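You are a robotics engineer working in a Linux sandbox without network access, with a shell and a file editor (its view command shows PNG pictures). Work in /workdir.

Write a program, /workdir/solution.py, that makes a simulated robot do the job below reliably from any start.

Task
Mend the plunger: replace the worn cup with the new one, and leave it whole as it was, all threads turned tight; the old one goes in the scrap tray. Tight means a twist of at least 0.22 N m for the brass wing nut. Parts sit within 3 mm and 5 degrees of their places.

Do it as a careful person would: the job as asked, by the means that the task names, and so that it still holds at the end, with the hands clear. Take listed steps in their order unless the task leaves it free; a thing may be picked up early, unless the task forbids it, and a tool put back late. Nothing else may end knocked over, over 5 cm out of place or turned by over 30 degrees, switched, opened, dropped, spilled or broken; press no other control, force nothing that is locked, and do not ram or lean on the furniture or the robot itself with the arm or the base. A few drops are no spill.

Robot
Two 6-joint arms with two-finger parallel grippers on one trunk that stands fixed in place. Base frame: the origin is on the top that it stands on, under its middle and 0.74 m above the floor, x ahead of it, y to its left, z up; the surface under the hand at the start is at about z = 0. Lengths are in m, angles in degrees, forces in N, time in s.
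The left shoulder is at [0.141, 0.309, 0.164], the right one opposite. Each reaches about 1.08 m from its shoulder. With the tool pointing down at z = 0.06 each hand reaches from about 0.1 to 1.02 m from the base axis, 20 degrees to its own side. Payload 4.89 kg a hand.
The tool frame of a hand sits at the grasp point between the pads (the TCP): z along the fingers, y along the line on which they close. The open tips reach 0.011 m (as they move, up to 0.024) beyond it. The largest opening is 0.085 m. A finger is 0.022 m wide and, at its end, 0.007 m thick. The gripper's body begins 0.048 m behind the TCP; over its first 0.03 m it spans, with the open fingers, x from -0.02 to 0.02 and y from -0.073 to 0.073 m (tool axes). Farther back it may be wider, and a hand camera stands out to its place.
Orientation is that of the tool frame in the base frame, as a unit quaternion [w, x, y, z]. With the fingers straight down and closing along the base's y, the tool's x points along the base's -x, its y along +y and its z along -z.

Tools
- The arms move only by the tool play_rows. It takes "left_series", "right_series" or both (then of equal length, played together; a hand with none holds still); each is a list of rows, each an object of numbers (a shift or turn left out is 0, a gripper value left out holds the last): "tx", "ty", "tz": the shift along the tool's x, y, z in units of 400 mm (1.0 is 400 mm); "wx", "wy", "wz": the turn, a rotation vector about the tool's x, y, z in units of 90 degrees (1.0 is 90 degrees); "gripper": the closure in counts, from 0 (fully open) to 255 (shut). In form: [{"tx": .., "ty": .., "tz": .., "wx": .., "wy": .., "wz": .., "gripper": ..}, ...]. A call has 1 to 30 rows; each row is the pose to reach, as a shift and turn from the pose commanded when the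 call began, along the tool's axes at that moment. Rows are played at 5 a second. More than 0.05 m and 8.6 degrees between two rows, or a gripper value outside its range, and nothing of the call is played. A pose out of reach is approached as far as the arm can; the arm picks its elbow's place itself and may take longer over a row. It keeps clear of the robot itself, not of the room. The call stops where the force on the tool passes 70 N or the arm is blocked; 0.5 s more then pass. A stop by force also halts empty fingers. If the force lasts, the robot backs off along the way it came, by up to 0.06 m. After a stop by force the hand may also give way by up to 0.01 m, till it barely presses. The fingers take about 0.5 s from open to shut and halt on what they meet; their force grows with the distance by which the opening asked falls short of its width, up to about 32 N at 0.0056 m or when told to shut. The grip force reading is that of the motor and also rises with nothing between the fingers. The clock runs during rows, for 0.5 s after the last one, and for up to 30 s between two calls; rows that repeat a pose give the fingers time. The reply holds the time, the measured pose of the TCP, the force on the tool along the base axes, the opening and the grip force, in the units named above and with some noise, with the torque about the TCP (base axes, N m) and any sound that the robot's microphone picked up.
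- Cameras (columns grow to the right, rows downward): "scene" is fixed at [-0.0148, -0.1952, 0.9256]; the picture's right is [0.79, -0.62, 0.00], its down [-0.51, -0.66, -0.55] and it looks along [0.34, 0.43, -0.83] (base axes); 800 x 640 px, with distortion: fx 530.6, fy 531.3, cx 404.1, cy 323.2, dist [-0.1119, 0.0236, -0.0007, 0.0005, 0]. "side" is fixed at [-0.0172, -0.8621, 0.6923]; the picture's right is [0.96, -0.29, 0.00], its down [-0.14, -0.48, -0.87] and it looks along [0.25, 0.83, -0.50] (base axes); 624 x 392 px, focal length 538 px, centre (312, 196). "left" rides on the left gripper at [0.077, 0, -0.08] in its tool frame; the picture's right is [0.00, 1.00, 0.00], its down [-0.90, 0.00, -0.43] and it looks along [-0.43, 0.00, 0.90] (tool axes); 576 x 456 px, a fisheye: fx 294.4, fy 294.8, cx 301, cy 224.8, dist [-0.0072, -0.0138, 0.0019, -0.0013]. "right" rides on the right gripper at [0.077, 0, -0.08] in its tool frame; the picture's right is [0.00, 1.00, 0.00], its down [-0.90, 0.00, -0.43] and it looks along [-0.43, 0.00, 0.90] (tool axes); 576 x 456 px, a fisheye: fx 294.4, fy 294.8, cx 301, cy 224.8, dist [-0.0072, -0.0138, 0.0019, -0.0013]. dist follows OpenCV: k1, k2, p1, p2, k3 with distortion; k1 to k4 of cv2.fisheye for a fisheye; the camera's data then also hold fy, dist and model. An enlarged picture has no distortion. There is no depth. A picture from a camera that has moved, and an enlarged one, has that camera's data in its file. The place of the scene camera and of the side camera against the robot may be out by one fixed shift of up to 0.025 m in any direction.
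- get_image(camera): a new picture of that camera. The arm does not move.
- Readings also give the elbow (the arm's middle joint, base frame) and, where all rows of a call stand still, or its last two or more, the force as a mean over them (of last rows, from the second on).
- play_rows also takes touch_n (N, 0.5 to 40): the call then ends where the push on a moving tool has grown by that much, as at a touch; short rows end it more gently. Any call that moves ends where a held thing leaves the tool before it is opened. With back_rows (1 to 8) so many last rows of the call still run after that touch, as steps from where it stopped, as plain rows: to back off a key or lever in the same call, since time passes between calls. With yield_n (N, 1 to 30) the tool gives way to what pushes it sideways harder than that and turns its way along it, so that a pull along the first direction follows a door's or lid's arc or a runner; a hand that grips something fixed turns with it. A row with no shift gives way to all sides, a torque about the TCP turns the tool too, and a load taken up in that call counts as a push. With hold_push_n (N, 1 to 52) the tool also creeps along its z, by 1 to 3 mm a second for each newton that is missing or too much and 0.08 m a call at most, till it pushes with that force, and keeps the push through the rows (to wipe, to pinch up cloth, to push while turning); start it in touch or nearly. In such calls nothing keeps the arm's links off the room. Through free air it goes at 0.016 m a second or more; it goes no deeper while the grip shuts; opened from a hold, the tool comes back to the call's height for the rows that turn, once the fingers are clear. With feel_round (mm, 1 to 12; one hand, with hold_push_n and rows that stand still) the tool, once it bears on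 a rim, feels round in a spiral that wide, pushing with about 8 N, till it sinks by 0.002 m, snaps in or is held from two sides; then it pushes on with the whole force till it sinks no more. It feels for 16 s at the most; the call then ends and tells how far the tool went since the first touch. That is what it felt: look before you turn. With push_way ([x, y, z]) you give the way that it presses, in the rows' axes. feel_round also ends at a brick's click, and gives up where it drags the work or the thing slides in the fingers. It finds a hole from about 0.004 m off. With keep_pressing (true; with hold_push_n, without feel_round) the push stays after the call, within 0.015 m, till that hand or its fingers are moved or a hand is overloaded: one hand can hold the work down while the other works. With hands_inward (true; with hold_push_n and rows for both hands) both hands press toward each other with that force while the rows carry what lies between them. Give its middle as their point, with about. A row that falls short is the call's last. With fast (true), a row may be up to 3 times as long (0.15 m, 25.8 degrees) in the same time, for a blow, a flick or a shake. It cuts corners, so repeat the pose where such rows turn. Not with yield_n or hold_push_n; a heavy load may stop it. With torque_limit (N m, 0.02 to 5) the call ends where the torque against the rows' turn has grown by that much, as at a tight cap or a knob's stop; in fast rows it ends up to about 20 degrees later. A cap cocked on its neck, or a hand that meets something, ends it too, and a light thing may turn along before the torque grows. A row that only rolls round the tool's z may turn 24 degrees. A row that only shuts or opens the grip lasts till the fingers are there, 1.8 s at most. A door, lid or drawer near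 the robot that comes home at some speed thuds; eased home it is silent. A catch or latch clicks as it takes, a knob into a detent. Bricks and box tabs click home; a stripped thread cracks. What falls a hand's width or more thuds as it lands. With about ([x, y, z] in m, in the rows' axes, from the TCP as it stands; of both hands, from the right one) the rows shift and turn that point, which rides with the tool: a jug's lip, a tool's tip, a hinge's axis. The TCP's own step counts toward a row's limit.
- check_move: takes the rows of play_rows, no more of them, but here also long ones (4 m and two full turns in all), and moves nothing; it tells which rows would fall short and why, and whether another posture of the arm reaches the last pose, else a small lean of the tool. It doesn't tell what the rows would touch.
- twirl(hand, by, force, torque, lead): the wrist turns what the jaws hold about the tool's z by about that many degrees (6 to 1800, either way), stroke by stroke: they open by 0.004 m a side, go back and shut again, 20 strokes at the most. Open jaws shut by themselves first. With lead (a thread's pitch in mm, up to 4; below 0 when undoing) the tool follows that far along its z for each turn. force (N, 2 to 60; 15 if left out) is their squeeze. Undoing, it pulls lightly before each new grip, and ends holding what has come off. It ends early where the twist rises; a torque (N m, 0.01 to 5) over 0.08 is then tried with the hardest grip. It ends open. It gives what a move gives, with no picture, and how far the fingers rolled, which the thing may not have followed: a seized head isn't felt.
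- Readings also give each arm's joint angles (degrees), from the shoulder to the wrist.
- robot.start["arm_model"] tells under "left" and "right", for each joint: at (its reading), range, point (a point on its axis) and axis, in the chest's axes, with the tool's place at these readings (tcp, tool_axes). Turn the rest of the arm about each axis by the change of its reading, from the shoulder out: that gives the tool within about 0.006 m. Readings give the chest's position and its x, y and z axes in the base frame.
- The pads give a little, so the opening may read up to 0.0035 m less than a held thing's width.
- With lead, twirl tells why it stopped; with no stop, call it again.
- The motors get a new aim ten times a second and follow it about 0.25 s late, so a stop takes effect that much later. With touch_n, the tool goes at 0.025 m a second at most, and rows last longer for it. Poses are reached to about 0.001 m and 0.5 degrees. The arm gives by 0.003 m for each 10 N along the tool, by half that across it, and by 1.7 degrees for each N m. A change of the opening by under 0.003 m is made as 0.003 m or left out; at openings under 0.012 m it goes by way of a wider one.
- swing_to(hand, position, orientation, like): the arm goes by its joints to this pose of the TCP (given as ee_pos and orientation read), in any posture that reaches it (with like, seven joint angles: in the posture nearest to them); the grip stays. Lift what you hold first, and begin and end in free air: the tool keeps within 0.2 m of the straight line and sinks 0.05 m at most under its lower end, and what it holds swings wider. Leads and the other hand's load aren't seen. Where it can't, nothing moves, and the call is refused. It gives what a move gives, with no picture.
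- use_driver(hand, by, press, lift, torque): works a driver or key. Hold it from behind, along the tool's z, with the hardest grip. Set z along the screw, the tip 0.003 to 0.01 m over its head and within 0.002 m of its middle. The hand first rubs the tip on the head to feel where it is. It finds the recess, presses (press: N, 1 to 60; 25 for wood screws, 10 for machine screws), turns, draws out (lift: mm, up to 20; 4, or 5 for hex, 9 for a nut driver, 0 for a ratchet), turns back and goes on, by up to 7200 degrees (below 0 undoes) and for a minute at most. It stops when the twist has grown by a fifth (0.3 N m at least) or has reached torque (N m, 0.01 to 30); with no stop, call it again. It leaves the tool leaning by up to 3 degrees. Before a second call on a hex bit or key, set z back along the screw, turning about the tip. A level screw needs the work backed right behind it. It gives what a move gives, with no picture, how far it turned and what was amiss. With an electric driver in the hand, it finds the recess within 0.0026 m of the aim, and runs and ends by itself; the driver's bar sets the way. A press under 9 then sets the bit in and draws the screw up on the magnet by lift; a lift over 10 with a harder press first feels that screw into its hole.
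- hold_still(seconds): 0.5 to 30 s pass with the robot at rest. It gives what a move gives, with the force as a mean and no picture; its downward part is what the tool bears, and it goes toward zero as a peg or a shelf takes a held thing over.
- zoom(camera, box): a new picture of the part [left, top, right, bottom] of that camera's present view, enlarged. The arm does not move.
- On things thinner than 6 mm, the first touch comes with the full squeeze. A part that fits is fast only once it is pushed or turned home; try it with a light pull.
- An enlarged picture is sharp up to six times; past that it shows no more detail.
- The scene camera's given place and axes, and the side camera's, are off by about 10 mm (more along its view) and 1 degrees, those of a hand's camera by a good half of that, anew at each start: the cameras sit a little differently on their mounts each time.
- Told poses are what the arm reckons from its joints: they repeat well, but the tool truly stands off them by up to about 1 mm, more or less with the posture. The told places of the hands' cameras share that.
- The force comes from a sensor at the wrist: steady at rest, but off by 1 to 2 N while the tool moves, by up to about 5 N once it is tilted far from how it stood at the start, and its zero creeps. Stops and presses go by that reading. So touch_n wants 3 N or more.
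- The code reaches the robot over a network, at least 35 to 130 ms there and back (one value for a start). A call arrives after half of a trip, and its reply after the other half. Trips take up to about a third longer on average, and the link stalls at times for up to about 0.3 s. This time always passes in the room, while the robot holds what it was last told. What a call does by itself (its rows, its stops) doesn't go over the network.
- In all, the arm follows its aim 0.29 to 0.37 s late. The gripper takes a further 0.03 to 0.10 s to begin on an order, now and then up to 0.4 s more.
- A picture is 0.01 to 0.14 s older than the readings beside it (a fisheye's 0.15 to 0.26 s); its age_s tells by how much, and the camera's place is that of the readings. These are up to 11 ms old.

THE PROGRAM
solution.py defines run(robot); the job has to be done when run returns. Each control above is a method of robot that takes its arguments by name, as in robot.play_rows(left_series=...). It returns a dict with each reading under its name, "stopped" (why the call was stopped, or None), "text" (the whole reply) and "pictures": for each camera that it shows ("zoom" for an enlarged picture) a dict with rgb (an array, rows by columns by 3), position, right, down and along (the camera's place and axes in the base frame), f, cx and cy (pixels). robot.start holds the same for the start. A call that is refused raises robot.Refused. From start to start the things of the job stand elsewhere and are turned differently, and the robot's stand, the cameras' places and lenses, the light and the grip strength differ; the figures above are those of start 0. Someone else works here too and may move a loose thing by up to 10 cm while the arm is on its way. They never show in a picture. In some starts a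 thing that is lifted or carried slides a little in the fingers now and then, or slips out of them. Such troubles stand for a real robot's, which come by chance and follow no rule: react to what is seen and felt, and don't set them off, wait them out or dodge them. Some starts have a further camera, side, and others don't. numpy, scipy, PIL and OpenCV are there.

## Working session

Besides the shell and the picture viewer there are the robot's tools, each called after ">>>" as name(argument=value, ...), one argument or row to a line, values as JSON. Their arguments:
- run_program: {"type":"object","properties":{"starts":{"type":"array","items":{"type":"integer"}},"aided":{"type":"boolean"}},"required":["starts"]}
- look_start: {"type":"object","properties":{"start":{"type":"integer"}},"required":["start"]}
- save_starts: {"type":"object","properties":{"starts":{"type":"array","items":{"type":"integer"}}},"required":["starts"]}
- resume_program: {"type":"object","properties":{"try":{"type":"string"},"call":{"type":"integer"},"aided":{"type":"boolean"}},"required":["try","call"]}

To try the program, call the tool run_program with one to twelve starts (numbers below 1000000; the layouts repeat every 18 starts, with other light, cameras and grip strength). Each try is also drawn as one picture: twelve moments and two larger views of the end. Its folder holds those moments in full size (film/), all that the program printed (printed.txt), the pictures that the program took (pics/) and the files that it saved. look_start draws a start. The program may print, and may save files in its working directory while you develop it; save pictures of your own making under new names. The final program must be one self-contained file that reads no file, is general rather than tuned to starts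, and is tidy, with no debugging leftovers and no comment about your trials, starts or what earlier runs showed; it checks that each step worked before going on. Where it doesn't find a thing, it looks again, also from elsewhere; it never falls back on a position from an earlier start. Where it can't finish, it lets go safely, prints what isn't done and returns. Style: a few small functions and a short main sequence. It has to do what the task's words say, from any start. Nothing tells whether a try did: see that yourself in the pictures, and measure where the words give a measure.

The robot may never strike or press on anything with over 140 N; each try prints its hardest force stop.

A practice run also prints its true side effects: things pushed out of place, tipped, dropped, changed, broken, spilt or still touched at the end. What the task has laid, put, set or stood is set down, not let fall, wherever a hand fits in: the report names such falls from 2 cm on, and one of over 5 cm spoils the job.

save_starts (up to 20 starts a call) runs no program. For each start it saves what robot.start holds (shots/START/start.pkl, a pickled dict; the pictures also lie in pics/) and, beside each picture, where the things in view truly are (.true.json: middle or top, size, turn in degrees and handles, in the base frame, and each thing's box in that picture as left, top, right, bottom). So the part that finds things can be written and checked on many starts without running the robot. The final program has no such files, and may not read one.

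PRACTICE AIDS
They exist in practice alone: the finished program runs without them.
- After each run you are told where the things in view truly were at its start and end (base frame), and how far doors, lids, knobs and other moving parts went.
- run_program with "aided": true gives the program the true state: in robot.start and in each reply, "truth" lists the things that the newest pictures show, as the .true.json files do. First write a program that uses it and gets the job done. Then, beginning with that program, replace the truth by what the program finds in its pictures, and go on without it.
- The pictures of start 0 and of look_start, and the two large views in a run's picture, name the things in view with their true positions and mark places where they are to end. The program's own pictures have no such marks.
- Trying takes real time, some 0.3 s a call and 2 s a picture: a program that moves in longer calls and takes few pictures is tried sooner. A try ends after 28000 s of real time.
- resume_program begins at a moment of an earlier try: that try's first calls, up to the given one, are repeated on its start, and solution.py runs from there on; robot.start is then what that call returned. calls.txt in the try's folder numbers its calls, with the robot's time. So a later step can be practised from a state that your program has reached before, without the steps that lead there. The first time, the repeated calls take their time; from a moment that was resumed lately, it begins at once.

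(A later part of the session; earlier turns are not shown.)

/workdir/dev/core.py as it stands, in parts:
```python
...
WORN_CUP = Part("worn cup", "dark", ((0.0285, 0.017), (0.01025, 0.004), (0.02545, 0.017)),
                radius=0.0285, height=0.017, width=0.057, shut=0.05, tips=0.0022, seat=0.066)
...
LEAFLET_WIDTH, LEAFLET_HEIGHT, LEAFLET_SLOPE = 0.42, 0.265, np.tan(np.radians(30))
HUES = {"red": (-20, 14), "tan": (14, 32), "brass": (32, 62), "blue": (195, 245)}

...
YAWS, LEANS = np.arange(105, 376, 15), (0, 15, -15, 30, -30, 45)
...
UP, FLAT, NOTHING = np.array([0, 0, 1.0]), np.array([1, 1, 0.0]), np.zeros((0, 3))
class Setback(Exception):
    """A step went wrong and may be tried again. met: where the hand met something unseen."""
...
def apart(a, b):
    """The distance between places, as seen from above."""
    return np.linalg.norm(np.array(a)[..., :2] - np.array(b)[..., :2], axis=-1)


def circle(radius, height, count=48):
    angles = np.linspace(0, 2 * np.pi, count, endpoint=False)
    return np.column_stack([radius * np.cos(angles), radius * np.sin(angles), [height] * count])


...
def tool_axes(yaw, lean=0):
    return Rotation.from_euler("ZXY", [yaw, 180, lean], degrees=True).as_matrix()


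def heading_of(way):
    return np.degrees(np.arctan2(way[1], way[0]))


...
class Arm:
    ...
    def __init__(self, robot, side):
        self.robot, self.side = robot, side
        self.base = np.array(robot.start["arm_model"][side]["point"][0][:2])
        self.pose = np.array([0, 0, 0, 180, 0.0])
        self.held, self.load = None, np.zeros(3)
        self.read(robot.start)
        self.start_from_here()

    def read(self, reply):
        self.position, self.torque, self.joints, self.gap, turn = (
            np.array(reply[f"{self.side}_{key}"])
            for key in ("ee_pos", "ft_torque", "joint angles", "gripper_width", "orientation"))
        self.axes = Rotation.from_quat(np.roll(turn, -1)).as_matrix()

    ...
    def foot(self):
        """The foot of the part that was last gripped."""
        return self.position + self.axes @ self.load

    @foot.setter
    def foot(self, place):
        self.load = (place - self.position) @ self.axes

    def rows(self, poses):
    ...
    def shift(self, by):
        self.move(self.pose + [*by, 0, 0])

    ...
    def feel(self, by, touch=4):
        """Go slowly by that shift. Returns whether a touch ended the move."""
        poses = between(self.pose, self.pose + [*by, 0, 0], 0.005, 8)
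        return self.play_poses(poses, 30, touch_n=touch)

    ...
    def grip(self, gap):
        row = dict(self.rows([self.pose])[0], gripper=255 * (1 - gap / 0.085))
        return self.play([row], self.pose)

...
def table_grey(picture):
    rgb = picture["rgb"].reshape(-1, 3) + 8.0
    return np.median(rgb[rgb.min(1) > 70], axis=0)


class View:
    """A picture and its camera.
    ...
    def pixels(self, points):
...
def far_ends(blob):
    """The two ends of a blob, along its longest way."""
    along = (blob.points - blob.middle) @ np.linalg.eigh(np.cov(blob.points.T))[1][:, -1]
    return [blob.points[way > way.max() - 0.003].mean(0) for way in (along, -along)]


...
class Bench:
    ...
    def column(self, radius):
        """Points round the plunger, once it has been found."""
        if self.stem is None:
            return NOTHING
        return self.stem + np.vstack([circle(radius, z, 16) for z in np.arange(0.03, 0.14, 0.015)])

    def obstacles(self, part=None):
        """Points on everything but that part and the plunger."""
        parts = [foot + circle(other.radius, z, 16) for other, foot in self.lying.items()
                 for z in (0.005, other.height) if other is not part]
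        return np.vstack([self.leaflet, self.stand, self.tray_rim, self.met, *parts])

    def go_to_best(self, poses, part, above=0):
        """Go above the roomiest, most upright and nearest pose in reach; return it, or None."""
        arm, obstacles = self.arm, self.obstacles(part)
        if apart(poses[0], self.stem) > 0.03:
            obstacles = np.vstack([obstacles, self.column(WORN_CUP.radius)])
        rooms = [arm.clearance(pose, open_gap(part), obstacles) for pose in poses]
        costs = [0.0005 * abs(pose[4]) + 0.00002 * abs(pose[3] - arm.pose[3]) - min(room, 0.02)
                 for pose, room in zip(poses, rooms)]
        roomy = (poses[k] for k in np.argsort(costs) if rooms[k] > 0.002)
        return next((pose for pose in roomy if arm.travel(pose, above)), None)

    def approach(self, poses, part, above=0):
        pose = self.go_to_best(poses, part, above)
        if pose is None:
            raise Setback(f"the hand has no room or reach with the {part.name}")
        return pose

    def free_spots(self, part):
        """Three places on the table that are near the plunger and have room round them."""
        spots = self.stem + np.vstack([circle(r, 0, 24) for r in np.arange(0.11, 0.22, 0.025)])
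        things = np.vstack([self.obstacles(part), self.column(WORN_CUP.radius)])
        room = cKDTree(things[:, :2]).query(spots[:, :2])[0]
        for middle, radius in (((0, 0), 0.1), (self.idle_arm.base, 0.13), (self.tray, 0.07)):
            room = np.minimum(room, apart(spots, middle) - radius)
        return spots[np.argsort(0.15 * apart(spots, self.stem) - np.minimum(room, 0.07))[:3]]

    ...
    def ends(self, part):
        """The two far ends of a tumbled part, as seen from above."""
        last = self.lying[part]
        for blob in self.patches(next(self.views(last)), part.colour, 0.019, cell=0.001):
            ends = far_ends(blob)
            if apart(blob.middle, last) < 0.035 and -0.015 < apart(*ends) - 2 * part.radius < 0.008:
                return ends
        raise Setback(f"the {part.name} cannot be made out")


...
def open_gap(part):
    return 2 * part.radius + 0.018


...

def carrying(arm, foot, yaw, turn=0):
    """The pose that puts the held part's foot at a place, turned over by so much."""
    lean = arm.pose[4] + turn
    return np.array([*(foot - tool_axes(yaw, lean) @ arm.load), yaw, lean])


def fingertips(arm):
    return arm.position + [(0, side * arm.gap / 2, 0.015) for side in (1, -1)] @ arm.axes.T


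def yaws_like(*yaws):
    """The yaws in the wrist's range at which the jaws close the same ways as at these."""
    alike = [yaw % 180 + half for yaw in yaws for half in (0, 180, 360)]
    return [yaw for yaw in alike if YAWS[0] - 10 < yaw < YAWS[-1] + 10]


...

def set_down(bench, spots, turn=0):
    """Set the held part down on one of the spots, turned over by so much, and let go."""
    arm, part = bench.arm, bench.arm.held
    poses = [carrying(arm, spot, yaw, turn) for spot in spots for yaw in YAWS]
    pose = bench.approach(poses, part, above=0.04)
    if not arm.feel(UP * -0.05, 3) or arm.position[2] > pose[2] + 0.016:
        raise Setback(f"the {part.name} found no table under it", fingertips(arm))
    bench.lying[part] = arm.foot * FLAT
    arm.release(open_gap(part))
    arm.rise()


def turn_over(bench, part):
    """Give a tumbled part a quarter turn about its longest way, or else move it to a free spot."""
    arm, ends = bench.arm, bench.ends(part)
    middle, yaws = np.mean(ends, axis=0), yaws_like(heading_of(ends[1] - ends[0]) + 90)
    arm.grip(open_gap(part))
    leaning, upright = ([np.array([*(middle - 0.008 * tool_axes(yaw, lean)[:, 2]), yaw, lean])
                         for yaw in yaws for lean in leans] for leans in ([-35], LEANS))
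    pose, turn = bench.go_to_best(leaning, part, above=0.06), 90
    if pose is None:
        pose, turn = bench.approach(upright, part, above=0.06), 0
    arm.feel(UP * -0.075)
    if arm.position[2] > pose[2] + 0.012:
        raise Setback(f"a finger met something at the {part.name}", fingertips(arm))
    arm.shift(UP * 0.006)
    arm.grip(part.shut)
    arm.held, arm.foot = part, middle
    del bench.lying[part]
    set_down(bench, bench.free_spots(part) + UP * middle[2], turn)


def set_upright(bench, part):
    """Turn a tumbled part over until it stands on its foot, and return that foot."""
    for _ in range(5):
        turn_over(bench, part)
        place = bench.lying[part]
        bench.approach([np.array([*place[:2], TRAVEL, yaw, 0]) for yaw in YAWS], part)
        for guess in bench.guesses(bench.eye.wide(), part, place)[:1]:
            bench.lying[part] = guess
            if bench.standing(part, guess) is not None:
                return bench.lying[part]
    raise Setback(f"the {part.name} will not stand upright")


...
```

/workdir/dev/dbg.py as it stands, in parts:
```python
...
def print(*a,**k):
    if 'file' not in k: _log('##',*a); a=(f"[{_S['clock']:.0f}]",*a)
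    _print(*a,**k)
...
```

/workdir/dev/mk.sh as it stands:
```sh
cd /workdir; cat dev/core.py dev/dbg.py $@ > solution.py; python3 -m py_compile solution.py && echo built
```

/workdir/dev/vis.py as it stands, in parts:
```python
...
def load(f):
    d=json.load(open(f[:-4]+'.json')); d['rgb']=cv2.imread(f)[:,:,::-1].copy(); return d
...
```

```bash
cd /workdir && sed -n 252,258p runs/013_start125/log.txt | cut -c1-200; ls runs/013_start125/pics | head -80 | tr '\n' ' '; cat dev/mont.py dev/vis.py
```

```text
   FIT new cup guess=[-0.0009  0.1755  0.003 ] -> None TRUE [-0.005  0.172 -0.005] tilt=90 yaw=-150.0
## TUMBLE new cup 0 standing False 90 [-0.005, 0.172, 0.028]
#249 [315.7] turn_over/ends/views/travel/move p=[-0.0115, 0.1795, 0.2195] yaw=300.0 lean=0.0 F=[-0.1, -0.5, 0.0] Tz=-0.03 w=0.0748 g=0.0 
#250 [317.2] turn_over/ends/views/travel/move p=[-0.0204, 0.2479, 0.2193] yaw=300.2 lean=0.0 F=[0.4, -0.2, 0.3] Tz=0.0 w=0.0748 g=0.0 
#251 [318.7] turn_over/ends/views/travel/move p=[-0.0204, 0.2478, 0.2198] yaw=285.1 lean=-0.1 F=[0.1, 0.1, -0.4] Tz=0.02 w=0.0748 g=0.1 
  #252 get_image turn_over/ends/views/wide 
## TUMBLE fail new cup the new cup cannot be made out
000_left.json 000_left.png 000_right.json 000_right.png 000_scene.json 000_scene.png 000_side.json 000_side.png 007_right.json 007_right.png 011_right.json 011_right.png 014_right.json 014_right.png 019_zoom.json 019_zoom.png 023_zoom.json 023_zoom.png 028_zoom.json 028_zoom.png 031_zoom.json 031_zoom.png 037_zoom.json 037_zoom.png 043_zoom.json 043_zoom.png 045_right.json 045_right.png 046_zoom.json 046_zoom.png 052_right.json 052_right.png 053_zoom.json 053_zoom.png 059_right.json 059_right.png 060_zoom.json 060_zoom.png 064_zoom.json 064_zoom.png 065_zoom.json 065_zoom.png 071_zoom.json 071_zoom.png 074_zoom.json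 074_zoom.png 158_zoom.json 158_zoom.png 162_zoom.json 162_zoom.png 165_zoom.json 165_zoom.png 180_zoom.json 180_zoom.png 186_zoom.json 186_zoom.png 188_zoom.json 188_zoom.png 203_zoom.json 203_zoom.png 209_zoom.json 209_zoom.png 211_zoom.json 211_zoom.png 220_right.json 220_right.png 229_right.json 229_right.png 230_zoom.json 230_zoom.png 235_right.json 235_right.png 241_right.json 241_right.png 282_right.json 282_right.png 283_zoom.json 283_zoom.png 288_right.json 288_right.png import sys, cv2, numpy as np
def mont(files,out,cols=3,w=None):
    ims=[cv2.imread(f) if isinstance(f,str) else f for f in files]
    w=w or ims[0].shape[1]; h=int(ims[0].shape[0]*w/ims[0].shape[1])
    res=[]
    for f,i in zip(files,ims):
        i=cv2.resize(i,(w,h),interpolation=cv2.INTER_AREA)
        if isinstance(f,str): cv2.putText(i,f.split('/')[-1][:-4],(5,15),0,0.5,(0,255,0),1)
        res.append(i)
    while len(res)%cols: res.append(np.zeros_like(res[0]))
    cv2.imwrite(out,np.vstack([np.hstack(res[i:i+cols]) for i in range(0,len(res),cols)]))
if __name__=='__main__':
    mont(sys.argv[4:],sys.argv[1],int(sys.argv[2]),int(sys.argv[3]))
import cv2, json, glob, re, numpy as np
from scipy.optimize import minimize, least_squares
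from scipy.spatial.transform import Rotation
np.set_printoptions(precision=4, suppress=True, linewidth=200)
def load(f):
    d=json.load(open(f[:-4]+'.json')); d['rgb']=cv2.imread(f)[:,:,::-1].copy(); return d
class View:
    def __init__(self, picture, mount=np.zeros(6)):
        told = np.column_stack([picture[k] for k in ("right", "down", "along")])
        self.rgb = np.asarray(picture["rgb"], np.float32)
        self.axes = told @ Rotation.from_rotvec(mount[3:]).as_matrix()
        self.place = np.array(picture["position"]) + told @ mount[:3]
        self.focal = np.array([picture["f"], picture.get("fy", picture["f"])])
        self.centre = np.array([picture["cx"], picture["cy"]])
        self.dist = picture.get("dist")
    def pixels(self, points):
        q = (np.asarray(points) - self.place) @ self.axes
        if self.dist is None:
            return q[..., :2] / q[..., 2:] * self.focal + self.centre
        r = np.linalg.norm(q[..., :2], axis=-1, keepdims=True) + 1e-9
        t = np.arctan2(r, q[..., 2:])
        return q[..., :2] / r * t * np.polyval([*self.dist[::-1], 1], t * t) * self.focal + self.centre
    def rays(self, pixels):
        xy = (np.asarray(pixels, float) - self.centre) / self.focal
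        if self.dist is not None:
            t = seen = np.linalg.norm(xy, axis=-1, keepdims=True) + 1e-9
            for _ in range(6):
                t = seen / np.polyval([*self.dist[::-1], 1], t * t)
            xy = xy / seen * np.tan(np.minimum(t, 1.5))
        d = np.concatenate([xy, np.ones_like(xy[..., :1])], axis=-1) @ self.axes.T
        return d / np.linalg.norm(d, axis=-1, keepdims=True)
def sample(image, uv):
    flat = uv.reshape(-1, uv.shape[-2], 2).astype(np.float32)
    return cv2.remap(image, flat, None, cv2.INTER_LINEAR).reshape(*uv.shape[:-1], -1)
def gradients(view, blur):
    smooth = cv2.GaussianBlur(np.log(view.rgb + 30), (0, 0), blur)
    gx, gy = cv2.Sobel(smooth, -1, 1, 0), cv2.Sobel(smooth, -1, 0, 1)
    noise = 2.5*np.median(np.sqrt((gx**2 + gy**2).sum(2)))
    return gx / noise, gy / noise
def outline(circles, tilt=(0,0), n=48):
    a = np.linspace(0, 2*np.pi, n, endpoint=False)
    ring = np.column_stack([np.cos(a), np.sin(a), 0*a]); tang=np.column_stack([-np.sin(a), np.cos(a), 0*a])
    R = Rotation.from_rotvec([*tilt, 0]).as_matrix()
    return np.vstack([r*ring + [0,0,h] for r,h in circles]) @ R.T, np.vstack([tang]*len(circles)) @ R.T
def contrast(view, grads, circles, feet, tilt=(0,0)):
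    pts, tang = outline(circles, tilt)
    pts = np.asarray(feet)[..., None, :] + pts
    uv = view.pixels(pts)
    t = view.pixels(pts + 1e-4*tang) - uv
    t /= np.linalg.norm(t, axis=-1, keepdims=True)
    gx, gy = sample(grads[0], uv), sample(grads[1], uv)
    across = ((gx*t[...,1:] - gy*t[...,:1])**2).sum(-1)
    along = ((gx*t[...,:1] + gy*t[...,1:])**2).sum(-1)
    return np.log((1+across)/(1+4*along))
def draw(view,circles,foot,tilt=(0,0),col=(0,255,0),img=None):
    if img is None: img=np.ascontiguousarray(view.rgb[:,:,::-1].astype(np.uint8))
    for u in view.pixels(outline(circles,tilt)[0]+foot): cv2.circle(img,(int(round(u[0]*8)),int(round(u[1]*8))),8,col,-1,cv2.LINE_AA,3)
    return img
def grid(centre, reach, step):
    ax=[c+np.arange(-r, r+1e-9, s) if r else [c] for c,r,s in zip(centre,reach,step)]
    return np.stack(np.meshgrid(*ax,indexing='ij'),-1).reshape(-1,3)
def nm(f,n,size=0.5):
    r=minimize(f,np.zeros(n),method='Nelder-Mead',options=dict(initial_simplex=np.vstack([np.zeros(n),np.eye(n)*size]),xatol=0.01,fatol=1e-3,maxfev=4000))
    return r.x,-r.fun
def fit(v,C,P,reach,step=(0.0008,0.0008,0.003)):
    g=gradients(v,2.5)
    G=grid(P,reach,step)
    s=np.concatenate([contrast(v,g,C,G[i:i+2000]).mean(-1) for i in range(0,len(G),2000)])
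    p=G[s.argmax()]
    g=gradients(v,1.3)
    x,s=nm(lambda x:-contrast(v,g,C,p+x*1e-3).mean(),3)
    return p+x*1e-3,s,g
def calibrate(sights,z):
    def misfit(x):
        out=[]
        for pic,q in sights:
            v=View(pic,x[:6]); e=(np.array([*x[6:],z])-v.place)@v.axes-q
            u=q/np.linalg.norm(q); out.append((e-0.7*u*(e@u))/0.0002)
        return np.concatenate([*out,x[:3]/0.008,x[3:6]/0.01])
    r=least_squares(misfit,np.zeros(8),x_scale=0.01,loss='soft_l1')
    return r.x[:6],r.x[6:],r.fun[:-6]*0.2
```

```bash
cd /workdir && ls runs/013_start125/pics | grep png | tr '\n' ' ' | cut -c1-1500; echo; grep -n "get_image" runs/013_start125/calls.txt | head -20 | cut -c1-100
```

```text
000_left.png 000_right.png 000_scene.png 000_side.png 007_right.png 011_right.png 014_right.png 019_zoom.png 023_zoom.png 028_zoom.png 031_zoom.png 037_zoom.png 043_zoom.png 045_right.png 046_zoom.png 052_right.png 053_zoom.png 059_right.png 060_zoom.png 064_zoom.png 065_zoom.png 071_zoom.png 074_zoom.png 158_zoom.png 162_zoom.png 165_zoom.png 180_zoom.png 186_zoom.png 188_zoom.png 203_zoom.png 209_zoom.png 211_zoom.png 220_right.png 229_right.png 230_zoom.png 235_right.png 241_right.png 282_right.png 283_zoom.png 288_right.png 293_right.png 311_right.png 341_right.png 353_right.png 364_right.png 376_right.png 387_right.png 399_right.png 411_right.png 

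6:6 11.7 s get_image
9:9 13.5 s get_image
12:12 15.3 s get_image
39:39 41.0 s get_image
45:45 45.5 s get_image
51:51 50.2 s get_image
188:188 246.9 s get_image
196:196 256.9 s get_image
202:202 261.6 s get_image
208:208 268.9 s get_image
246:246 314.0 s get_image
252:252 318.7 s get_image
256:256 321.7 s get_image
273:273 345.7 s get_image
301:301 381.3 s get_image
312:312 396.3 s get_image
323:323 409.3 s get_image
334:334 424.9 s get_image
345:345 437.4 s get_image
356:356 453.2 s get_image
```

```bash
cd /workdir && P=runs/013_start125/pics; python3 dev/mont.py /tmp/m.png 2 576 $P/282_right.png $P/288_right.png $P/293_right.png $P/311_right.png
```

```text
(no output)
```

View /tmp/m.png

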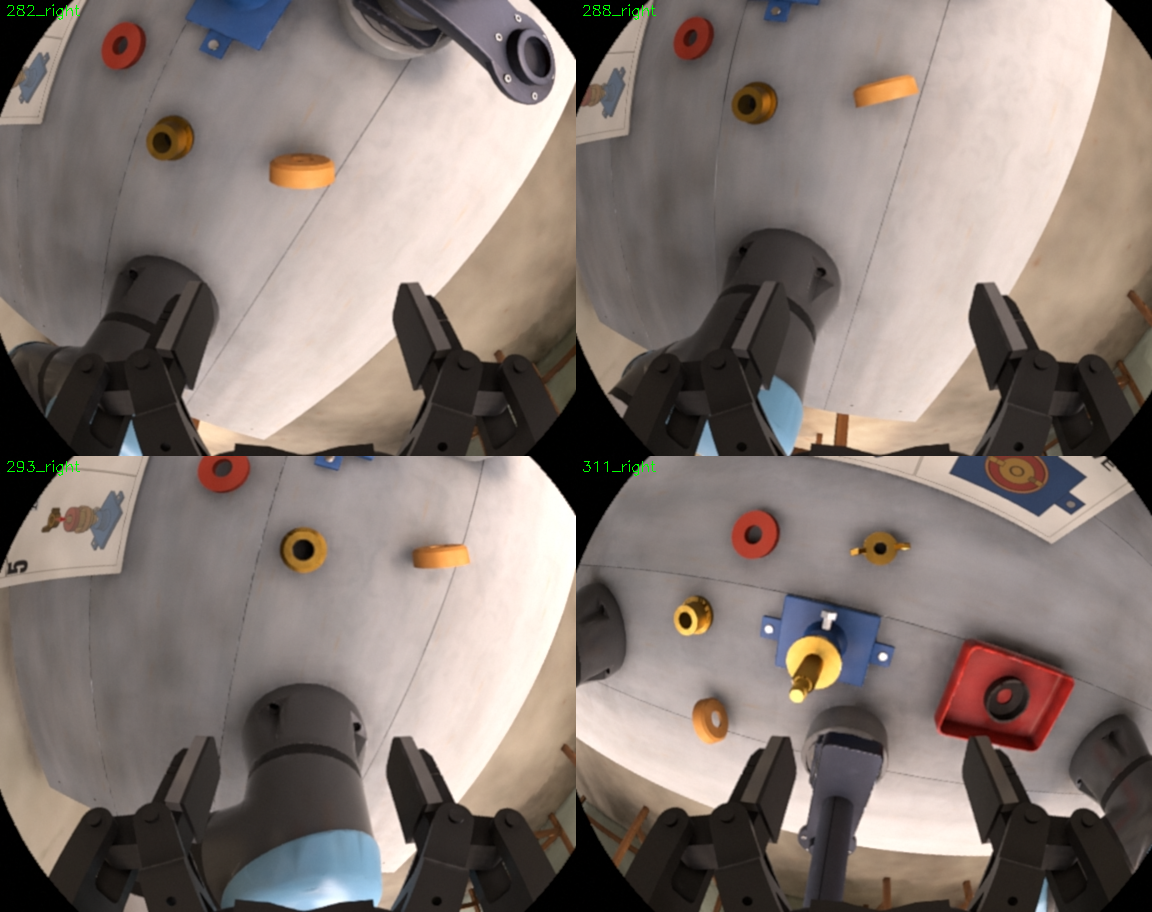

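```bash
cd /workdir && cat > /tmp/h.py <<'E'
import sys; sys.path.insert(0,'dev')
import numpy as np, cv2
import core
from vis import load
np.set_printoptions(precision=3,suppress=True,linewidth=200)
for f,pts in (('288',[(305,90),(320,88),(290,95),(178,112),(168,92)]),('282',[(300,178),(300,160),(170,125)]),('311',[(125,255),(145,275),(115,148),(310,90)])):
    p=load(f'runs/013_start125/pics/{f}_right.png'); g=core.table_grey(p)
    rgb=(cv2.GaussianBlur(np.float32(p['rgb']),(0,0),0.8)+8)/g
    hsv=cv2.cvtColor(np.float32(rgb),cv2.COLOR_RGB2HSV)
    print(f,g)
    for u,v in pts: print('  ',(u,v),p['rgb'][v,u],hsv[v,u])
E
python3 /tmp/h.py; ls shots/0 shots/0/pics; python3 -c "
import json;print(json.load(open('shots/0/pics/000_right.true.json')))" | cut -c1-600
```

```text
288 [177. 158. 142.]
   (305, 90) [243 161  85] [33.073  0.54   1.416]
   (320, 88) [253 175  97] [34.303  0.494  1.479]
   (290, 95) [197 125  62] [31.478  0.58   1.16 ]
   (178, 112) [90 62 21] [41.155  0.636  0.535]
   (168, 92) [93 63 18] [41.058  0.666  0.563]
282 [175. 158. 144.]
   (300, 178) [254 174  94] [33.462  0.522  1.499]
   (300, 160) [132  79  39] [28.187  0.583  0.82 ]
   (170, 125) [62 41 17] [36.739  0.556  0.418]
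311 [155. 143. 141.]
   (125, 255) [160  96  45] [29.589  0.646  1.088]
   (145, 275) [145  90  45] [30.09   0.622  0.982]
   (115, 148) [73 51 23] [38.339  0.606  0.537]
   (310, 90) [87 64 34] [38.689  0.529  0.614]
shots/0:
pics
start.pkl

shots/0/pics:
000_left.json
000_left.png
000_left.true.json
000_right.json
000_right.png
000_right.true.json
000_scene.json
000_scene.png
000_scene.true.json
000_side.json
000_side.png
000_side.true.json
{'time_s': 0.0, 'things': [{'name': 'new cup', 'centre': [0.36, 0.194, 0.009], 'size': [0.057, 0.057, 0.017], 'yaw': 0.0, 'tilt': 0, 'foot_top_z': [0.0, 0.017], 'box': [390, 109, 428, 149]}, {'name': 'brass follower', 'centre': [0.27, 0.15, 0.084], 'size': [0.045, 0.045, 0.028], 'yaw': -90.0, 'tilt': 0, 'foot_top_z': [0.07, 0.098], 'box': [378, 53, 397, 83]}, {'name': 'red valve ring', 'centre': [0.27, 0.15, 0.104], 'size': [0.05, 0.05, 0.012], 'yaw': -90.0, 'tilt': 0, 'foot_top_z': [0.098, 0.11], 'box': [381, 42, 428, 87]}, {'name': 'brass wing nut', 'centre': [0.27, 0.15, 0.123], 'size': [0.
```

```bash
cd /workdir && cat > /tmp/h2.py <<'E'
import sys,glob,re; sys.path.insert(0,'dev')
import numpy as np, cv2
import core
from vis import load
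np.set_printoptions(precision=1,suppress=True,linewidth=200)
def arr(s): return np.array([float(x) for x in s.split()])
def hs(p,pts,mount):
    v=core.View(p,mount,core.table_grey(p))
    rgb=(cv2.GaussianBlur(np.float32(p['rgb']),(0,0),0.8)+8)/v.grey
    hsv=cv2.cvtColor(np.float32(rgb),cv2.COLOR_RGB2HSV)
    px=v.pixels(pts).round().astype(int); ok=(px[:,0]>=0)&(px[:,0]<576)&(px[:,1]>=0)&(px[:,1]<456)
    x=hsv[px[ok,1],px[ok,0]]; x=x[(x[:,1]>0.35)&(x[:,0]>12)&(x[:,0]<70)]
    return x[:,0]
for d in sorted(glob.glob('runs/01[023]_start*'))+sorted(glob.glob('runs/007_start*')):
    try: L=open(d+'/log.txt').read()
    except: continue
    m=re.findall(r'MOUNT \[(.*?)\] \[(.*?)\]',L); c=re.search(r'FIT new cup guess=\[.*?\] -> \[(.*?)\]',L)
    if not m or not c: continue
    mount,nut=arr(m[-1][0]),arr(m[-1][1]); cup=arr(c.group(1))[:3]
    fs=sorted(glob.glob(d+'/pics/*_right.png'))[1:5]
    H=[];B=[]
    for f in fs:
        p=load(f)
        for k in('position','right','down','along'): p[k]=np.array(p[k])
        H+=list(hs(p,cup+np.vstack([core.circle(r,0.01) for r in(0.014,0.018,0.022,0.026)]),mount))
        B+=list(hs(p,nut+np.vstack([core.circle(r,0.014) for r in(0.003,0.009,0.012)]),mount))
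    if len(H)>10 and len(B)>10: print(d[5:],np.percentile(H,[5,25,50,75,95]),np.percentile(B,[5,25,50,75,95]))
E
python3 /tmp/h2.py
```

```text
010_start100 [26.  27.1 27.8 28.4 29.6] [36.6 38.1 38.5 39.  39.6]
010_start101 [25.6 26.5 27.5 28.3 29.6] [37.2 38.1 38.5 39.  39.6]
010_start102 [26.  26.7 27.4 28.2 29.6] [36.4 37.6 38.1 38.6 39. ]
010_start103 [26.7 27.6 28.1 28.7 29.7] [37.6 38.4 38.9 39.4 40. ]
010_start104 [27.3 28.  28.6 29.3 30.3] [37.4 38.3 38.7 39.1 39.6]
010_start105 [26.7 27.5 28.2 28.9 29.8] [37.3 38.3 38.8 39.3 39.8]
012_start106 [27.6 28.2 28.6 29.1 30.2] [37.1 38.  38.7 39.2 39.9]
012_start107 [26.2 28.  29.  30.4 33.1] [37.7 38.5 39.4 40.4 41.4]
012_start108 [26.1 27.3 27.9 28.5 30.7] [37.4 38.2 38.7 39.1 39.8]
012_start109 [26.3 27.2 27.9 28.6 29.9] [37.9 38.5 39.  39.4 40. ]
012_start110 [27.8 28.8 29.6 30.2 31.3] [37.6 39.  39.5 39.9 40.4]
012_start111 [27.1 28.2 29.2 30.2 31. ] [36.9 38.4 38.9 39.3 39.8]
012_start112 [26.3 28.7 29.4 30.4 33.5] [38.4 38.9 39.4 40.  40.7]
012_start113 [25.6 26.5 27.2 28.  29.1] [37.8 38.6 39.  39.6 40.2]
012_start114 [25.8 26.7 27.5 28.4 30.2] [38.5 39.1 39.6 40.  40.6]
012_start115 [27.4 27.9 28.4 28.9 30. ] [38.5 39.1 39.6 40.1 40.6]
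012_start116 [26.2 27.3 27.9 28.7 29.9] [36.9 38.4 38.9 39.4 40.1]
012_start117 [26.3 28.4 29.2 30.  32.4] [37.6 38.5 38.8 39.1 39.6]
013_start118 [25.8 27.  27.9 28.6 29.8] [37.1 38.4 39.  39.4 40. ]
013_start119 [25.8 26.8 27.6 28.4 29.5] [35.9 37.9 38.5 39.1 39.9]
013_start120 [26.1 26.7 27.2 27.9 29.2] [36.5 38.  38.3 38.6 39. ]
013_start125 [27.2 28.5 29.3 30.6 34. ] [38.1 38.6 38.9 39.2 39.5]
```

```bash
cd /workdir && cp dev/core.py dev/core_v2.py && python3 - <<'E'
p='dev/core.py'; s=open(p).read()
def rep(a,b):
    global s
    assert s.count(a)==1,(s.count(a),a)
    s=s.replace(a,b)
rep('"tan": (14, 32), "brass": (32, 62)','"tan": (14, 36), "brass": (34, 62)')
rep("self.held, self.load = None, np.zeros(3)","self.held, self.load, self.hang = None, np.zeros(3), 0")
rep('''        """The foot of the part that was last gripped."""
        return self.position + self.axes @ self.load
''','''        """The foot of the part that was last gripped: hang under the tool's point load."""
        return self.position + self.axes @ self.load - UP * self.hang
''')
rep("        self.load = (place - self.position) @ self.axes\n","        self.load, self.hang = (place - self.position) @ self.axes, 0\n")
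rep('''    def go_to_best(self, poses, part, above=0):
        """Go above the roomiest, most upright and nearest pose in reach; return it, or None."""
''','''    def go_to_best(self, poses, part, above=0, lean=0):
        """Go above the roomiest pose in reach that is near that lean; return it, or None."""
''')
rep('''        costs = [0.0005 * abs(pose[4]) + 0.00002 * abs(pose[3] - arm.pose[3]) - min(room, 0.02)
                 for pose, room in zip(poses, rooms)]
''','''        costs = [abs(pose[4] - lean) + abs(pose[3] - arm.pose[3]) / 50 - 1000 * min(room, 0.02)
                 for pose, room in zip(poses, rooms)]
''')
rep('''    def approach(self, poses, part, above=0):
        pose = self.go_to_best(poses, part, above)
''','''    def approach(self, poses, part, above=0, lean=0):
        pose = self.go_to_best(poses, part, above, lean)
''')
rep('''        """Three places on the table that are near the plunger and have room round them."""''',
    '''        """A few places on the table that are near the plunger and have room round them."""''')
rep('''        things = np.vstack([self.obstacles(part), self.column(WORN_CUP.radius)])
        room''','''        things = np.vstack([self.obstacles(part), self.column(WORN_CUP.radius),
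                            self.leaflet - (0.02, 0, 0)])
        room''')
rep("np.minimum(room, 0.07))[:3]]","np.minimum(room, 0.07))[:5]]")
rep('''            ends = far_ends(blob)
            if apart(blob.middle, last) < 0.035 and -0.015 < apart(*ends) - 2 * part.radius < 0.008:
''','''            ends = far_ends(blob)
            if apart(blob.middle, last) < 0.035 and 1.3 < apart(*ends) / part.radius < 2.3:
''')
rep('''def carrying(arm, foot, yaw, turn=0):
    """The pose that puts the held part's foot at a place, turned over by so much."""
    lean = arm.pose[4] + turn
    return np.array([*(foot - tool_axes(yaw, lean) @ arm.load), yaw, lean])
''','''def carrying(arm, foot, yaw, lean=None):
    """The pose that puts the held part's foot at a place; another lean tips the part over."""
    lean = arm.pose[4] if lean is None else lean
    return np.array([*(foot + UP * arm.hang - tool_axes(yaw, lean) @ arm.load), yaw, lean])
''')
rep('''def set_down(bench, spots, turn=0):
    """Set the held part down on one of the spots, turned over by so much, and let go."""
    arm, part = bench.arm, bench.arm.held
    poses = [carrying(arm, spot, yaw, turn) for spot in spots for yaw in YAWS]
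    pose = bench.approach(poses, part, above=0.04)
    if not arm.feel(UP * -0.05, 3) or arm.position[2] > pose[2] + 0.016:
''','''def set_down(bench, spots, lean=None):
    """Set the held part down on one of the spots and let go."""
    arm, part = bench.arm, bench.arm.held
    poses = [carrying(arm, spot, yaw, lean) for spot in spots for yaw in YAWS]
    bench.approach(poses, part, above=0.04)
    if not arm.feel(UP * -0.065, 3) or arm.foot[2] > 0.016:
''')
a=s.index('def turn_over'); b=s.index('def set_upright')
s=s[:a]+'''def turn_over(bench, part):
    """Tip a tumbled part over about its longest way: by a quarter turn, if there is room."""
    arm, ends = bench.arm, bench.ends(part)
    middle, yaws = np.mean(ends, axis=0), yaws_like(heading_of(ends[1] - ends[0]) + 90)
    arm.grip(open_gap(part))
    poses = [np.array([*(middle - 0.008 * tool_axes(yaw, lean)[:, 2]), yaw, lean])
             for yaw in yaws for lean in (-35, -15, 0, 20, 45)]
    pose = bench.approach(poses, part, above=0.06, lean=-35)
    arm.feel(UP * -0.075)
    if arm.position[2] > pose[2] + 0.012:
        raise Setback(f"a finger met something at the {part.name}", fingertips(arm))
    arm.shift(UP * 0.01 * -arm.axes[2, 2] ** 3)
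    arm.grip(part.shut)
    arm.held, arm.foot, arm.hang = part, middle, part.radius
    del bench.lying[part]
    set_down(bench, bench.free_spots(part), lean=55)


'''+s[b:]
rep("    arm.shift(UP * 0.01 * -arm.axes[2, 2] ** 3)\n","    arm.shift(UP * (0.0095 - 0.0001 * abs(pose[4])))  # the tips move forward as they shut\n")
open(p,'w').write(s)
E
awk 'length>100{print FILENAME": "FNR}' dev/core.py; bash dev/mk.sh
```

```text
built
```

>>> run_program(
  starts=[126,127,128,129,130,131,132,133,134,135,136,137],
  aided=true,
)

```text
start 126: the program ran to its end; ended at 573 s after 396 calls; force stops 0; side effects: none; picture: runs/014_start126/film.png
truly, at the start (base frame, m): new cup middle [0.36, 0.194, 0.009], turned 0.0 degrees; brass follower middle [0.27, 0.15, 0.084], turned -90.0 degrees; red valve ring middle [0.27, 0.15, 0.104], turned -90.0 degrees; brass wing nut middle [0.27, 0.15, 0.123], turned -90.0 degrees; worn cup middle [0.27, 0.15, 0.075], turned -90.0 degrees; scrap top [0.26, -0.065, 0.004], turned -90.0 degrees; leaflet middle [0.565, 0.336, 0.133], turned -82.0 degrees
truly, at the end (base frame, m): new cup middle [0.27, 0.151, 0.075], turned 0.0 degrees; brass follower middle [0.27, 0.15, 0.084], turned -90.0 degrees; red valve ring middle [0.27, 0.15, 0.104], turned -90.0 degrees; brass wing nut middle [0.27, 0.15, 0.123], turned 128.0 degrees; worn cup middle [0.26, -0.065, 0.013], turned -12.0 degrees; scrap top [0.26, -0.065, 0.004], turned -90.0 degrees; scrap tray middle [0.26, -0.065, 0.015], turned -90.0 degrees; leaflet middle [0.565, 0.336, 0.133], turned -82.0 degrees
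[365] screwing on the wing nut: the wing nut slipped out of the fingers
[570] The plunger is mended.

start 127: the program ran to its end; ended at 522 s after 425 calls; force stops 0; side effects: none; picture: runs/014_start127/film.png
truly, at the start (base frame, m): new cup middle [0.134, 0.266, 0.009], turned -151.0 degrees; brass follower middle [0.17, 0.15, 0.084], turned -90.0 degrees; red valve ring middle [0.17, 0.15, 0.104], turned -90.0 degrees; brass wing nut middle [0.17, 0.15, 0.123], turned -90.0 degrees; worn cup middle [0.17, 0.15, 0.075], turned -90.0 degrees; scrap top [0.16, -0.065, 0.004], turned -90.0 degrees; leaflet middle [0.407, 0.396, 0.133], turned -109.0 degrees
truly, at the end (base frame, m): new cup middle [0.169, 0.15, 0.075], turned -151.0 degrees; brass follower middle [0.17, 0.15, 0.084], turned -90.0 degrees; red valve ring middle [0.17, 0.15, 0.104], turned -95.0 degrees; brass wing nut middle [0.17, 0.15, 0.123], turned 83.0 degrees; worn cup middle [0.16, -0.065, 0.013], turned -14.0 degrees; scrap top [0.16, -0.065, 0.004], turned -90.0 degrees; scrap tray middle [0.16, -0.065, 0.015], turned -90.0 degrees; leaflet middle [0.407, 0.396, 0.133], turned -109.0 degrees
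[318] putting on the valve ring: the valve ring is not where it was
[518] The plunger is mended.

start 128: the program ran to its end; ended at 499 s after 388 calls; force stops 0; side effects: none; picture: runs/014_start128/film.png
truly, at the start (base frame, m): new cup middle [0.196, 0.28, 0.009], turned -12.0 degrees; brass follower middle [0.22, 0.15, 0.084], turned -90.0 degrees; red valve ring middle [0.22, 0.15, 0.104], turned -90.0 degrees; brass wing nut middle [0.22, 0.15, 0.123], turned -90.0 degrees; worn cup middle [0.22, 0.15, 0.075], turned -90.0 degrees; scrap top [0.21, -0.065, 0.004], turned -90.0 degrees; leaflet middle [0.516, 0.178, 0.133], turned -103.0 degrees; scrap tray middle [0.21, -0.065, 0.015], turned -90.0 degrees
truly, at the end (base frame, m): new cup middle [0.22, 0.151, 0.075], turned -12.0 degrees; brass follower middle [0.22, 0.15, 0.084], turned -90.0 degrees; red valve ring middle [0.22, 0.15, 0.104], turned -90.0 degrees; brass wing nut middle [0.22, 0.15, 0.123], turned -99.0 degrees; worn cup middle [0.212, -0.066, 0.013], turned -14.0 degrees; scrap top [0.21, -0.065, 0.004], turned -90.0 degrees; leaflet middle [0.516, 0.178, 0.133], turned -103.0 degrees; scrap tray middle [0.21, -0.065, 0.015], turned -90.0 degrees
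[308] putting on the valve ring: the valve ring slipped out of the fingers
[496] The plunger is mended.

start 129: the program ran to its end; ended at 514 s after 376 calls; force stops 0; side effects: none; picture: runs/014_start129/film.png
truly, at the start (base frame, m): new cup middle [0.198, 0.303, 0.009], turned 95.0 degrees; brass follower middle [0.27, 0.05, 0.084], turned -90.0 degrees; red valve ring middle [0.27, 0.05, 0.104], turned -90.0 degrees; brass wing nut middle [0.27, 0.05, 0.123], turned -90.0 degrees; worn cup middle [0.27, 0.05, 0.075], turned -90.0 degrees; scrap top [0.26, -0.165, 0.004], turned -90.0 degrees; leaflet middle [0.51, 0.286, 0.133], turned -84.0 degrees; scrap tray middle [0.26, -0.165, 0.015], turned -90.0 degrees
truly, at the end (base frame, m): new cup middle [0.27, 0.051, 0.075], turned 94.0 degrees; brass follower middle [0.271, 0.05, 0.084], turned -104.0 degrees; red valve ring middle [0.27, 0.05, 0.104], turned -90.0 degrees; brass wing nut middle [0.27, 0.05, 0.123], turned 82.0 degrees; worn cup middle [0.258, -0.166, 0.013], turned -14.0 degrees; scrap top [0.26, -0.165, 0.004], turned -90.0 degrees; scrap tray middle [0.26, -0.165, 0.015], turned -90.0 degrees; leaflet middle [0.51, 0.286, 0.133], turned -84.0 degrees
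[511] The plunger is mended.

start 130: the program ran to its end; ended at 505 s after 426 calls; force stops 0; side effects: none; picture: runs/014_start130/film.png
truly, at the start (base frame, m): new cup middle [-0.002, 0.111, 0.009], turned 153.0 degrees; brass follower middle [0.12, 0.05, 0.084], turned -90.0 degrees; red valve ring middle [0.12, 0.05, 0.104], turned -90.0 degrees; brass wing nut middle [0.12, 0.05, 0.123], turned -90.0 degrees; worn cup middle [0.12, 0.05, 0.075], turned -90.0 degrees; scrap top [0.11, -0.165, 0.004], turned -90.0 degrees; leaflet middle [0.39, 0.192, 0.133], turned -108.0 degrees
truly, at the end (base frame, m): new cup middle [0.119, 0.051, 0.075], turned 153.0 degrees; brass follower middle [0.121, 0.05, 0.084], turned -90.0 degrees; red valve ring middle [0.12, 0.051, 0.104], turned -90.0 degrees; brass wing nut middle [0.12, 0.05, 0.123], turned 81.0 degrees; worn cup middle [0.109, -0.165, 0.013], turned -12.0 degrees; scrap top [0.11, -0.165, 0.004], turned -90.0 degrees; scrap tray middle [0.11, -0.165, 0.015], turned -90.0 degrees; leaflet middle [0.39, 0.192, 0.133], turned -108.0 degrees
[314] putting on the valve ring: the valve ring is not where it was
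[502] The plunger is mended.

start 131: the program ran to its end; ended at 514 s after 361 calls; force stops 0; side effects: none; picture: runs/014_start131/film.png
truly, at the start (base frame, m): new cup middle [0.232, 0.116, 0.009], turned -163.0 degrees; brass follower middle [0.12, 0.05, 0.084], turned -90.0 degrees; red valve ring middle [0.12, 0.05, 0.104], turned -90.0 degrees; brass wing nut middle [0.12, 0.05, 0.123], turned -90.0 degrees; worn cup middle [0.12, 0.05, 0.075], turned -90.0 degrees; scrap top [0.11, -0.165, 0.004], turned -90.0 degrees; leaflet middle [0.385, 0.15, 0.133], turned -88.0 degrees
truly, at the end (base frame, m): new cup middle [0.121, 0.05, 0.075], turned -162.0 degrees; brass follower middle [0.12, 0.05, 0.084], turned -90.0 degrees; red valve ring middle [0.12, 0.05, 0.104], turned -90.0 degrees; brass wing nut middle [0.12, 0.05, 0.123], turned 128.0 degrees; worn cup middle [0.111, -0.165, 0.013], turned -12.0 degrees; scrap top [0.11, -0.165, 0.004], turned -90.0 degrees; leaflet middle [0.385, 0.15, 0.133], turned -88.0 degrees; scrap tray middle [0.11, -0.165, 0.015], turned -90.0 degrees
[510] The plunger is mended.

start 132: the program ran to its end; ended at 821 s after 751 calls; force stops 0; side effects: none; picture: runs/014_start132/film.png
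truly, at the start (base frame, m): new cup middle [0.122, 0.29, 0.009], turned -164.0 degrees; brass follower middle [0.12, 0.1, 0.084], turned -90.0 degrees; red valve ring middle [0.12, 0.1, 0.104], turned -90.0 degrees; brass wing nut middle [0.12, 0.1, 0.123], turned -90.0 degrees; worn cup middle [0.12, 0.1, 0.075], turned -90.0 degrees; scrap top [0.11, -0.115, 0.004], turned -90.0 degrees
truly, at the end (base frame, m): new cup middle [0.12, 0.101, 0.075], turned -164.0 degrees; brass follower middle [0.12, 0.101, 0.084], turned -90.0 degrees; red valve ring middle [0.12, 0.1, 0.104], turned -90.0 degrees; brass wing nut middle [-0.029, 0.24, 0.015], turned 28.0 degrees; worn cup middle [0.111, -0.114, 0.013], turned -14.0 degrees; leaflet middle [0.375, 0.175, 0.133], turned -81.0 degrees
[190] taking off the valve ring: the valve ring slipped out of the fingers
[380] screwing on the wing nut: the wing nut slipped out of the fingers
[638] screwing on the wing nut: the wing nut slipped out of the fingers
[653] screwing on the wing nut: the wing nut is not where it was
[692] screwing on the wing nut: the wing nut cannot be made out
[724] screwing on the wing nut: the wing nut cannot be made out
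[756] screwing on the wing nut: the wing nut cannot be made out
[788] screwing on the wing nut: the wing nut cannot be made out
[820] screwing on the wing nut: the wing nut cannot be made out
[820] Not done: screwing on the wing nut, and what comes after it.

start 133: the program ran to its end; ended at 519 s after 366 calls; force stops 0; side effects: none; picture: runs/014_start133/film.png
truly, at the start (base frame, m): new cup middle [0.258, 0.237, 0.009], turned -10.0 degrees; brass follower middle [0.17, 0.15, 0.084], turned -90.0 degrees; red valve ring middle [0.17, 0.15, 0.104], turned -90.0 degrees; brass wing nut middle [0.17, 0.15, 0.123], turned -90.0 degrees; worn cup middle [0.17, 0.15, 0.075], turned -90.0 degrees; scrap top [0.16, -0.065, 0.004], turned -90.0 degrees; leaflet middle [0.444, 0.357, 0.133], turned -79.0 degrees; scrap tray middle [0.16, -0.065, 0.015], turned -90.0 degrees
truly, at the end (base frame, m): new cup middle [0.169, 0.15, 0.075], turned -10.0 degrees; brass follower middle [0.17, 0.15, 0.084], turned -90.0 degrees; red valve ring middle [0.17, 0.151, 0.104], turned -90.0 degrees; brass wing nut middle [0.17, 0.15, 0.123], turned 80.0 degrees; worn cup middle [0.162, -0.063, 0.013], turned -14.0 degrees; scrap top [0.16, -0.065, 0.004], turned -90.0 degrees; scrap tray middle [0.16, -0.065, 0.015], turned -90.0 degrees; leaflet middle [0.444, 0.357, 0.133], turned -79.0 degrees
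[515] The plunger is mended.

start 134: the program ran to its end; ended at 503 s after 372 calls; force stops 0; side effects: none; picture: runs/014_start134/film.png
truly, at the start (base frame, m): new cup middle [0.328, 0.009, 0.009], turned 15.0 degrees; brass follower middle [0.22, 0.1, 0.084], turned -90.0 degrees; red valve ring middle [0.22, 0.1, 0.104], turned -90.0 degrees; brass wing nut middle [0.22, 0.1, 0.123], turned -90.0 degrees; worn cup middle [0.22, 0.1, 0.075], turned -90.0 degrees; scrap top [0.21, -0.115, 0.004], turned -90.0 degrees; leaflet middle [0.547, 0.14, 0.133], turned -91.0 degrees
truly, at the end (base frame, m): new cup middle [0.22, 0.101, 0.075], turned 13.0 degrees; brass follower middle [0.22, 0.101, 0.084], turned -90.0 degrees; red valve ring middle [0.219, 0.1, 0.104], turned -90.0 degrees; brass wing nut middle [0.22, 0.1, 0.123], turned 82.0 degrees; worn cup middle [0.211, -0.114, 0.013], turned -14.0 degrees; scrap top [0.21, -0.115, 0.004], turned -90.0 degrees; scrap tray middle [0.21, -0.115, 0.015], turned -90.0 degrees; leaflet middle [0.547, 0.14, 0.133], turned -91.0 degrees
[258] putting on the new cup: the new cup is not where it was
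[499] The plunger is mended.

start 135: the program ran to its end; ended at 518 s after 465 calls; force stops 0; side effects: none; picture: runs/014_start135/film.png
truly, at the start (base frame, m): new cup middle [0.023, 0.124, 0.009], turned -143.0 degrees; brass follower middle [0.22, 0.1, 0.084], turned -90.0 degrees; red valve ring middle [0.22, 0.1, 0.104], turned -90.0 degrees; brass wing nut middle [0.22, 0.1, 0.123], turned -90.0 degrees; worn cup middle [0.22, 0.1, 0.075], turned -90.0 degrees; scrap top [0.21, -0.115, 0.004], turned -90.0 degrees; leaflet middle [0.464, 0.262, 0.133], turned -92.0 degrees
truly, at the end (base frame, m): new cup middle [0.22, 0.1, 0.075], turned -140.0 degrees; brass follower middle [0.22, 0.1, 0.084], turned -90.0 degrees; red valve ring middle [0.22, 0.101, 0.104], turned -90.0 degrees; brass wing nut middle [0.22, 0.1, 0.123], turned 82.0 degrees; worn cup middle [0.212, -0.114, 0.013], turned -31.0 degrees; scrap top [0.21, -0.115, 0.004], turned -90.0 degrees; leaflet middle [0.464, 0.262, 0.133], turned -92.0 degrees; scrap tray middle [0.21, -0.115, 0.015], turned -90.0 degrees
[262] putting on the new cup: the new cup is not where it was
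[515] The plunger is mended.

start 136: the program ran to its end; ended at 513 s after 366 calls; force stops 0; side effects: none; picture: runs/014_start136/film.png
truly, at the start (base frame, m): new cup middle [0.191, 0.271, 0.009], turned -137.0 degrees; brass follower middle [0.27, 0.1, 0.084], turned -90.0 degrees; red valve ring middle [0.27, 0.1, 0.104], turned -90.0 degrees; brass wing nut middle [0.27, 0.1, 0.123], turned -90.0 degrees; worn cup middle [0.27, 0.1, 0.075], turned -90.0 degrees; scrap top [0.26, -0.115, 0.004], turned -90.0 degrees; leaflet middle [0.566, 0.193, 0.133], turned -90.0 degrees
truly, at the end (base frame, m): new cup middle [0.269, 0.1, 0.074], turned -136.0 degrees; brass follower middle [0.27, 0.1, 0.084], turned -90.0 degrees; red valve ring middle [0.27, 0.1, 0.104], turned -90.0 degrees; brass wing nut middle [0.27, 0.1, 0.123], turned 78.0 degrees; worn cup middle [0.26, -0.115, 0.013], turned -15.0 degrees; scrap top [0.26, -0.115, 0.004], turned -90.0 degrees; scrap tray middle [0.26, -0.115, 0.015], turned -90.0 degrees; leaflet middle [0.566, 0.193, 0.133], turned -90.0 degrees
[510] The plunger is mended.

start 137: the program ran to its end; ended at 490 s after 368 calls; force stops 0; side effects: none; picture: runs/014_start137/film.png
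truly, at the start (base frame, m): new cup middle [0.133, 0.091, 0.009], turned -32.0 degrees; brass follower middle [0.27, 0.05, 0.084], turned -90.0 degrees; red valve ring middle [0.27, 0.05, 0.104], turned -90.0 degrees; brass wing nut middle [0.27, 0.05, 0.123], turned -90.0 degrees; worn cup middle [0.27, 0.05, 0.075], turned -90.0 degrees; scrap top [0.26, -0.165, 0.004], turned -90.0 degrees; leaflet middle [0.509, 0.184, 0.133], turned -89.0 degrees
truly, at the end (base frame, m): new cup middle [0.269, 0.05, 0.075], turned -32.0 degrees; brass follower middle [0.27, 0.051, 0.084], turned -90.0 degrees; red valve ring middle [0.269, 0.05, 0.104], turned -90.0 degrees; brass wing nut middle [0.27, 0.05, 0.123], turned 81.0 degrees; worn cup middle [0.261, -0.166, 0.013], turned -15.0 degrees; scrap top [0.26, -0.165, 0.004], turned -90.0 degrees; leaflet middle [0.509, 0.184, 0.133], turned -89.0 degrees; scrap tray middle [0.26, -0.165, 0.015], turned -90.0 degrees
[487] The plunger is mended.
```

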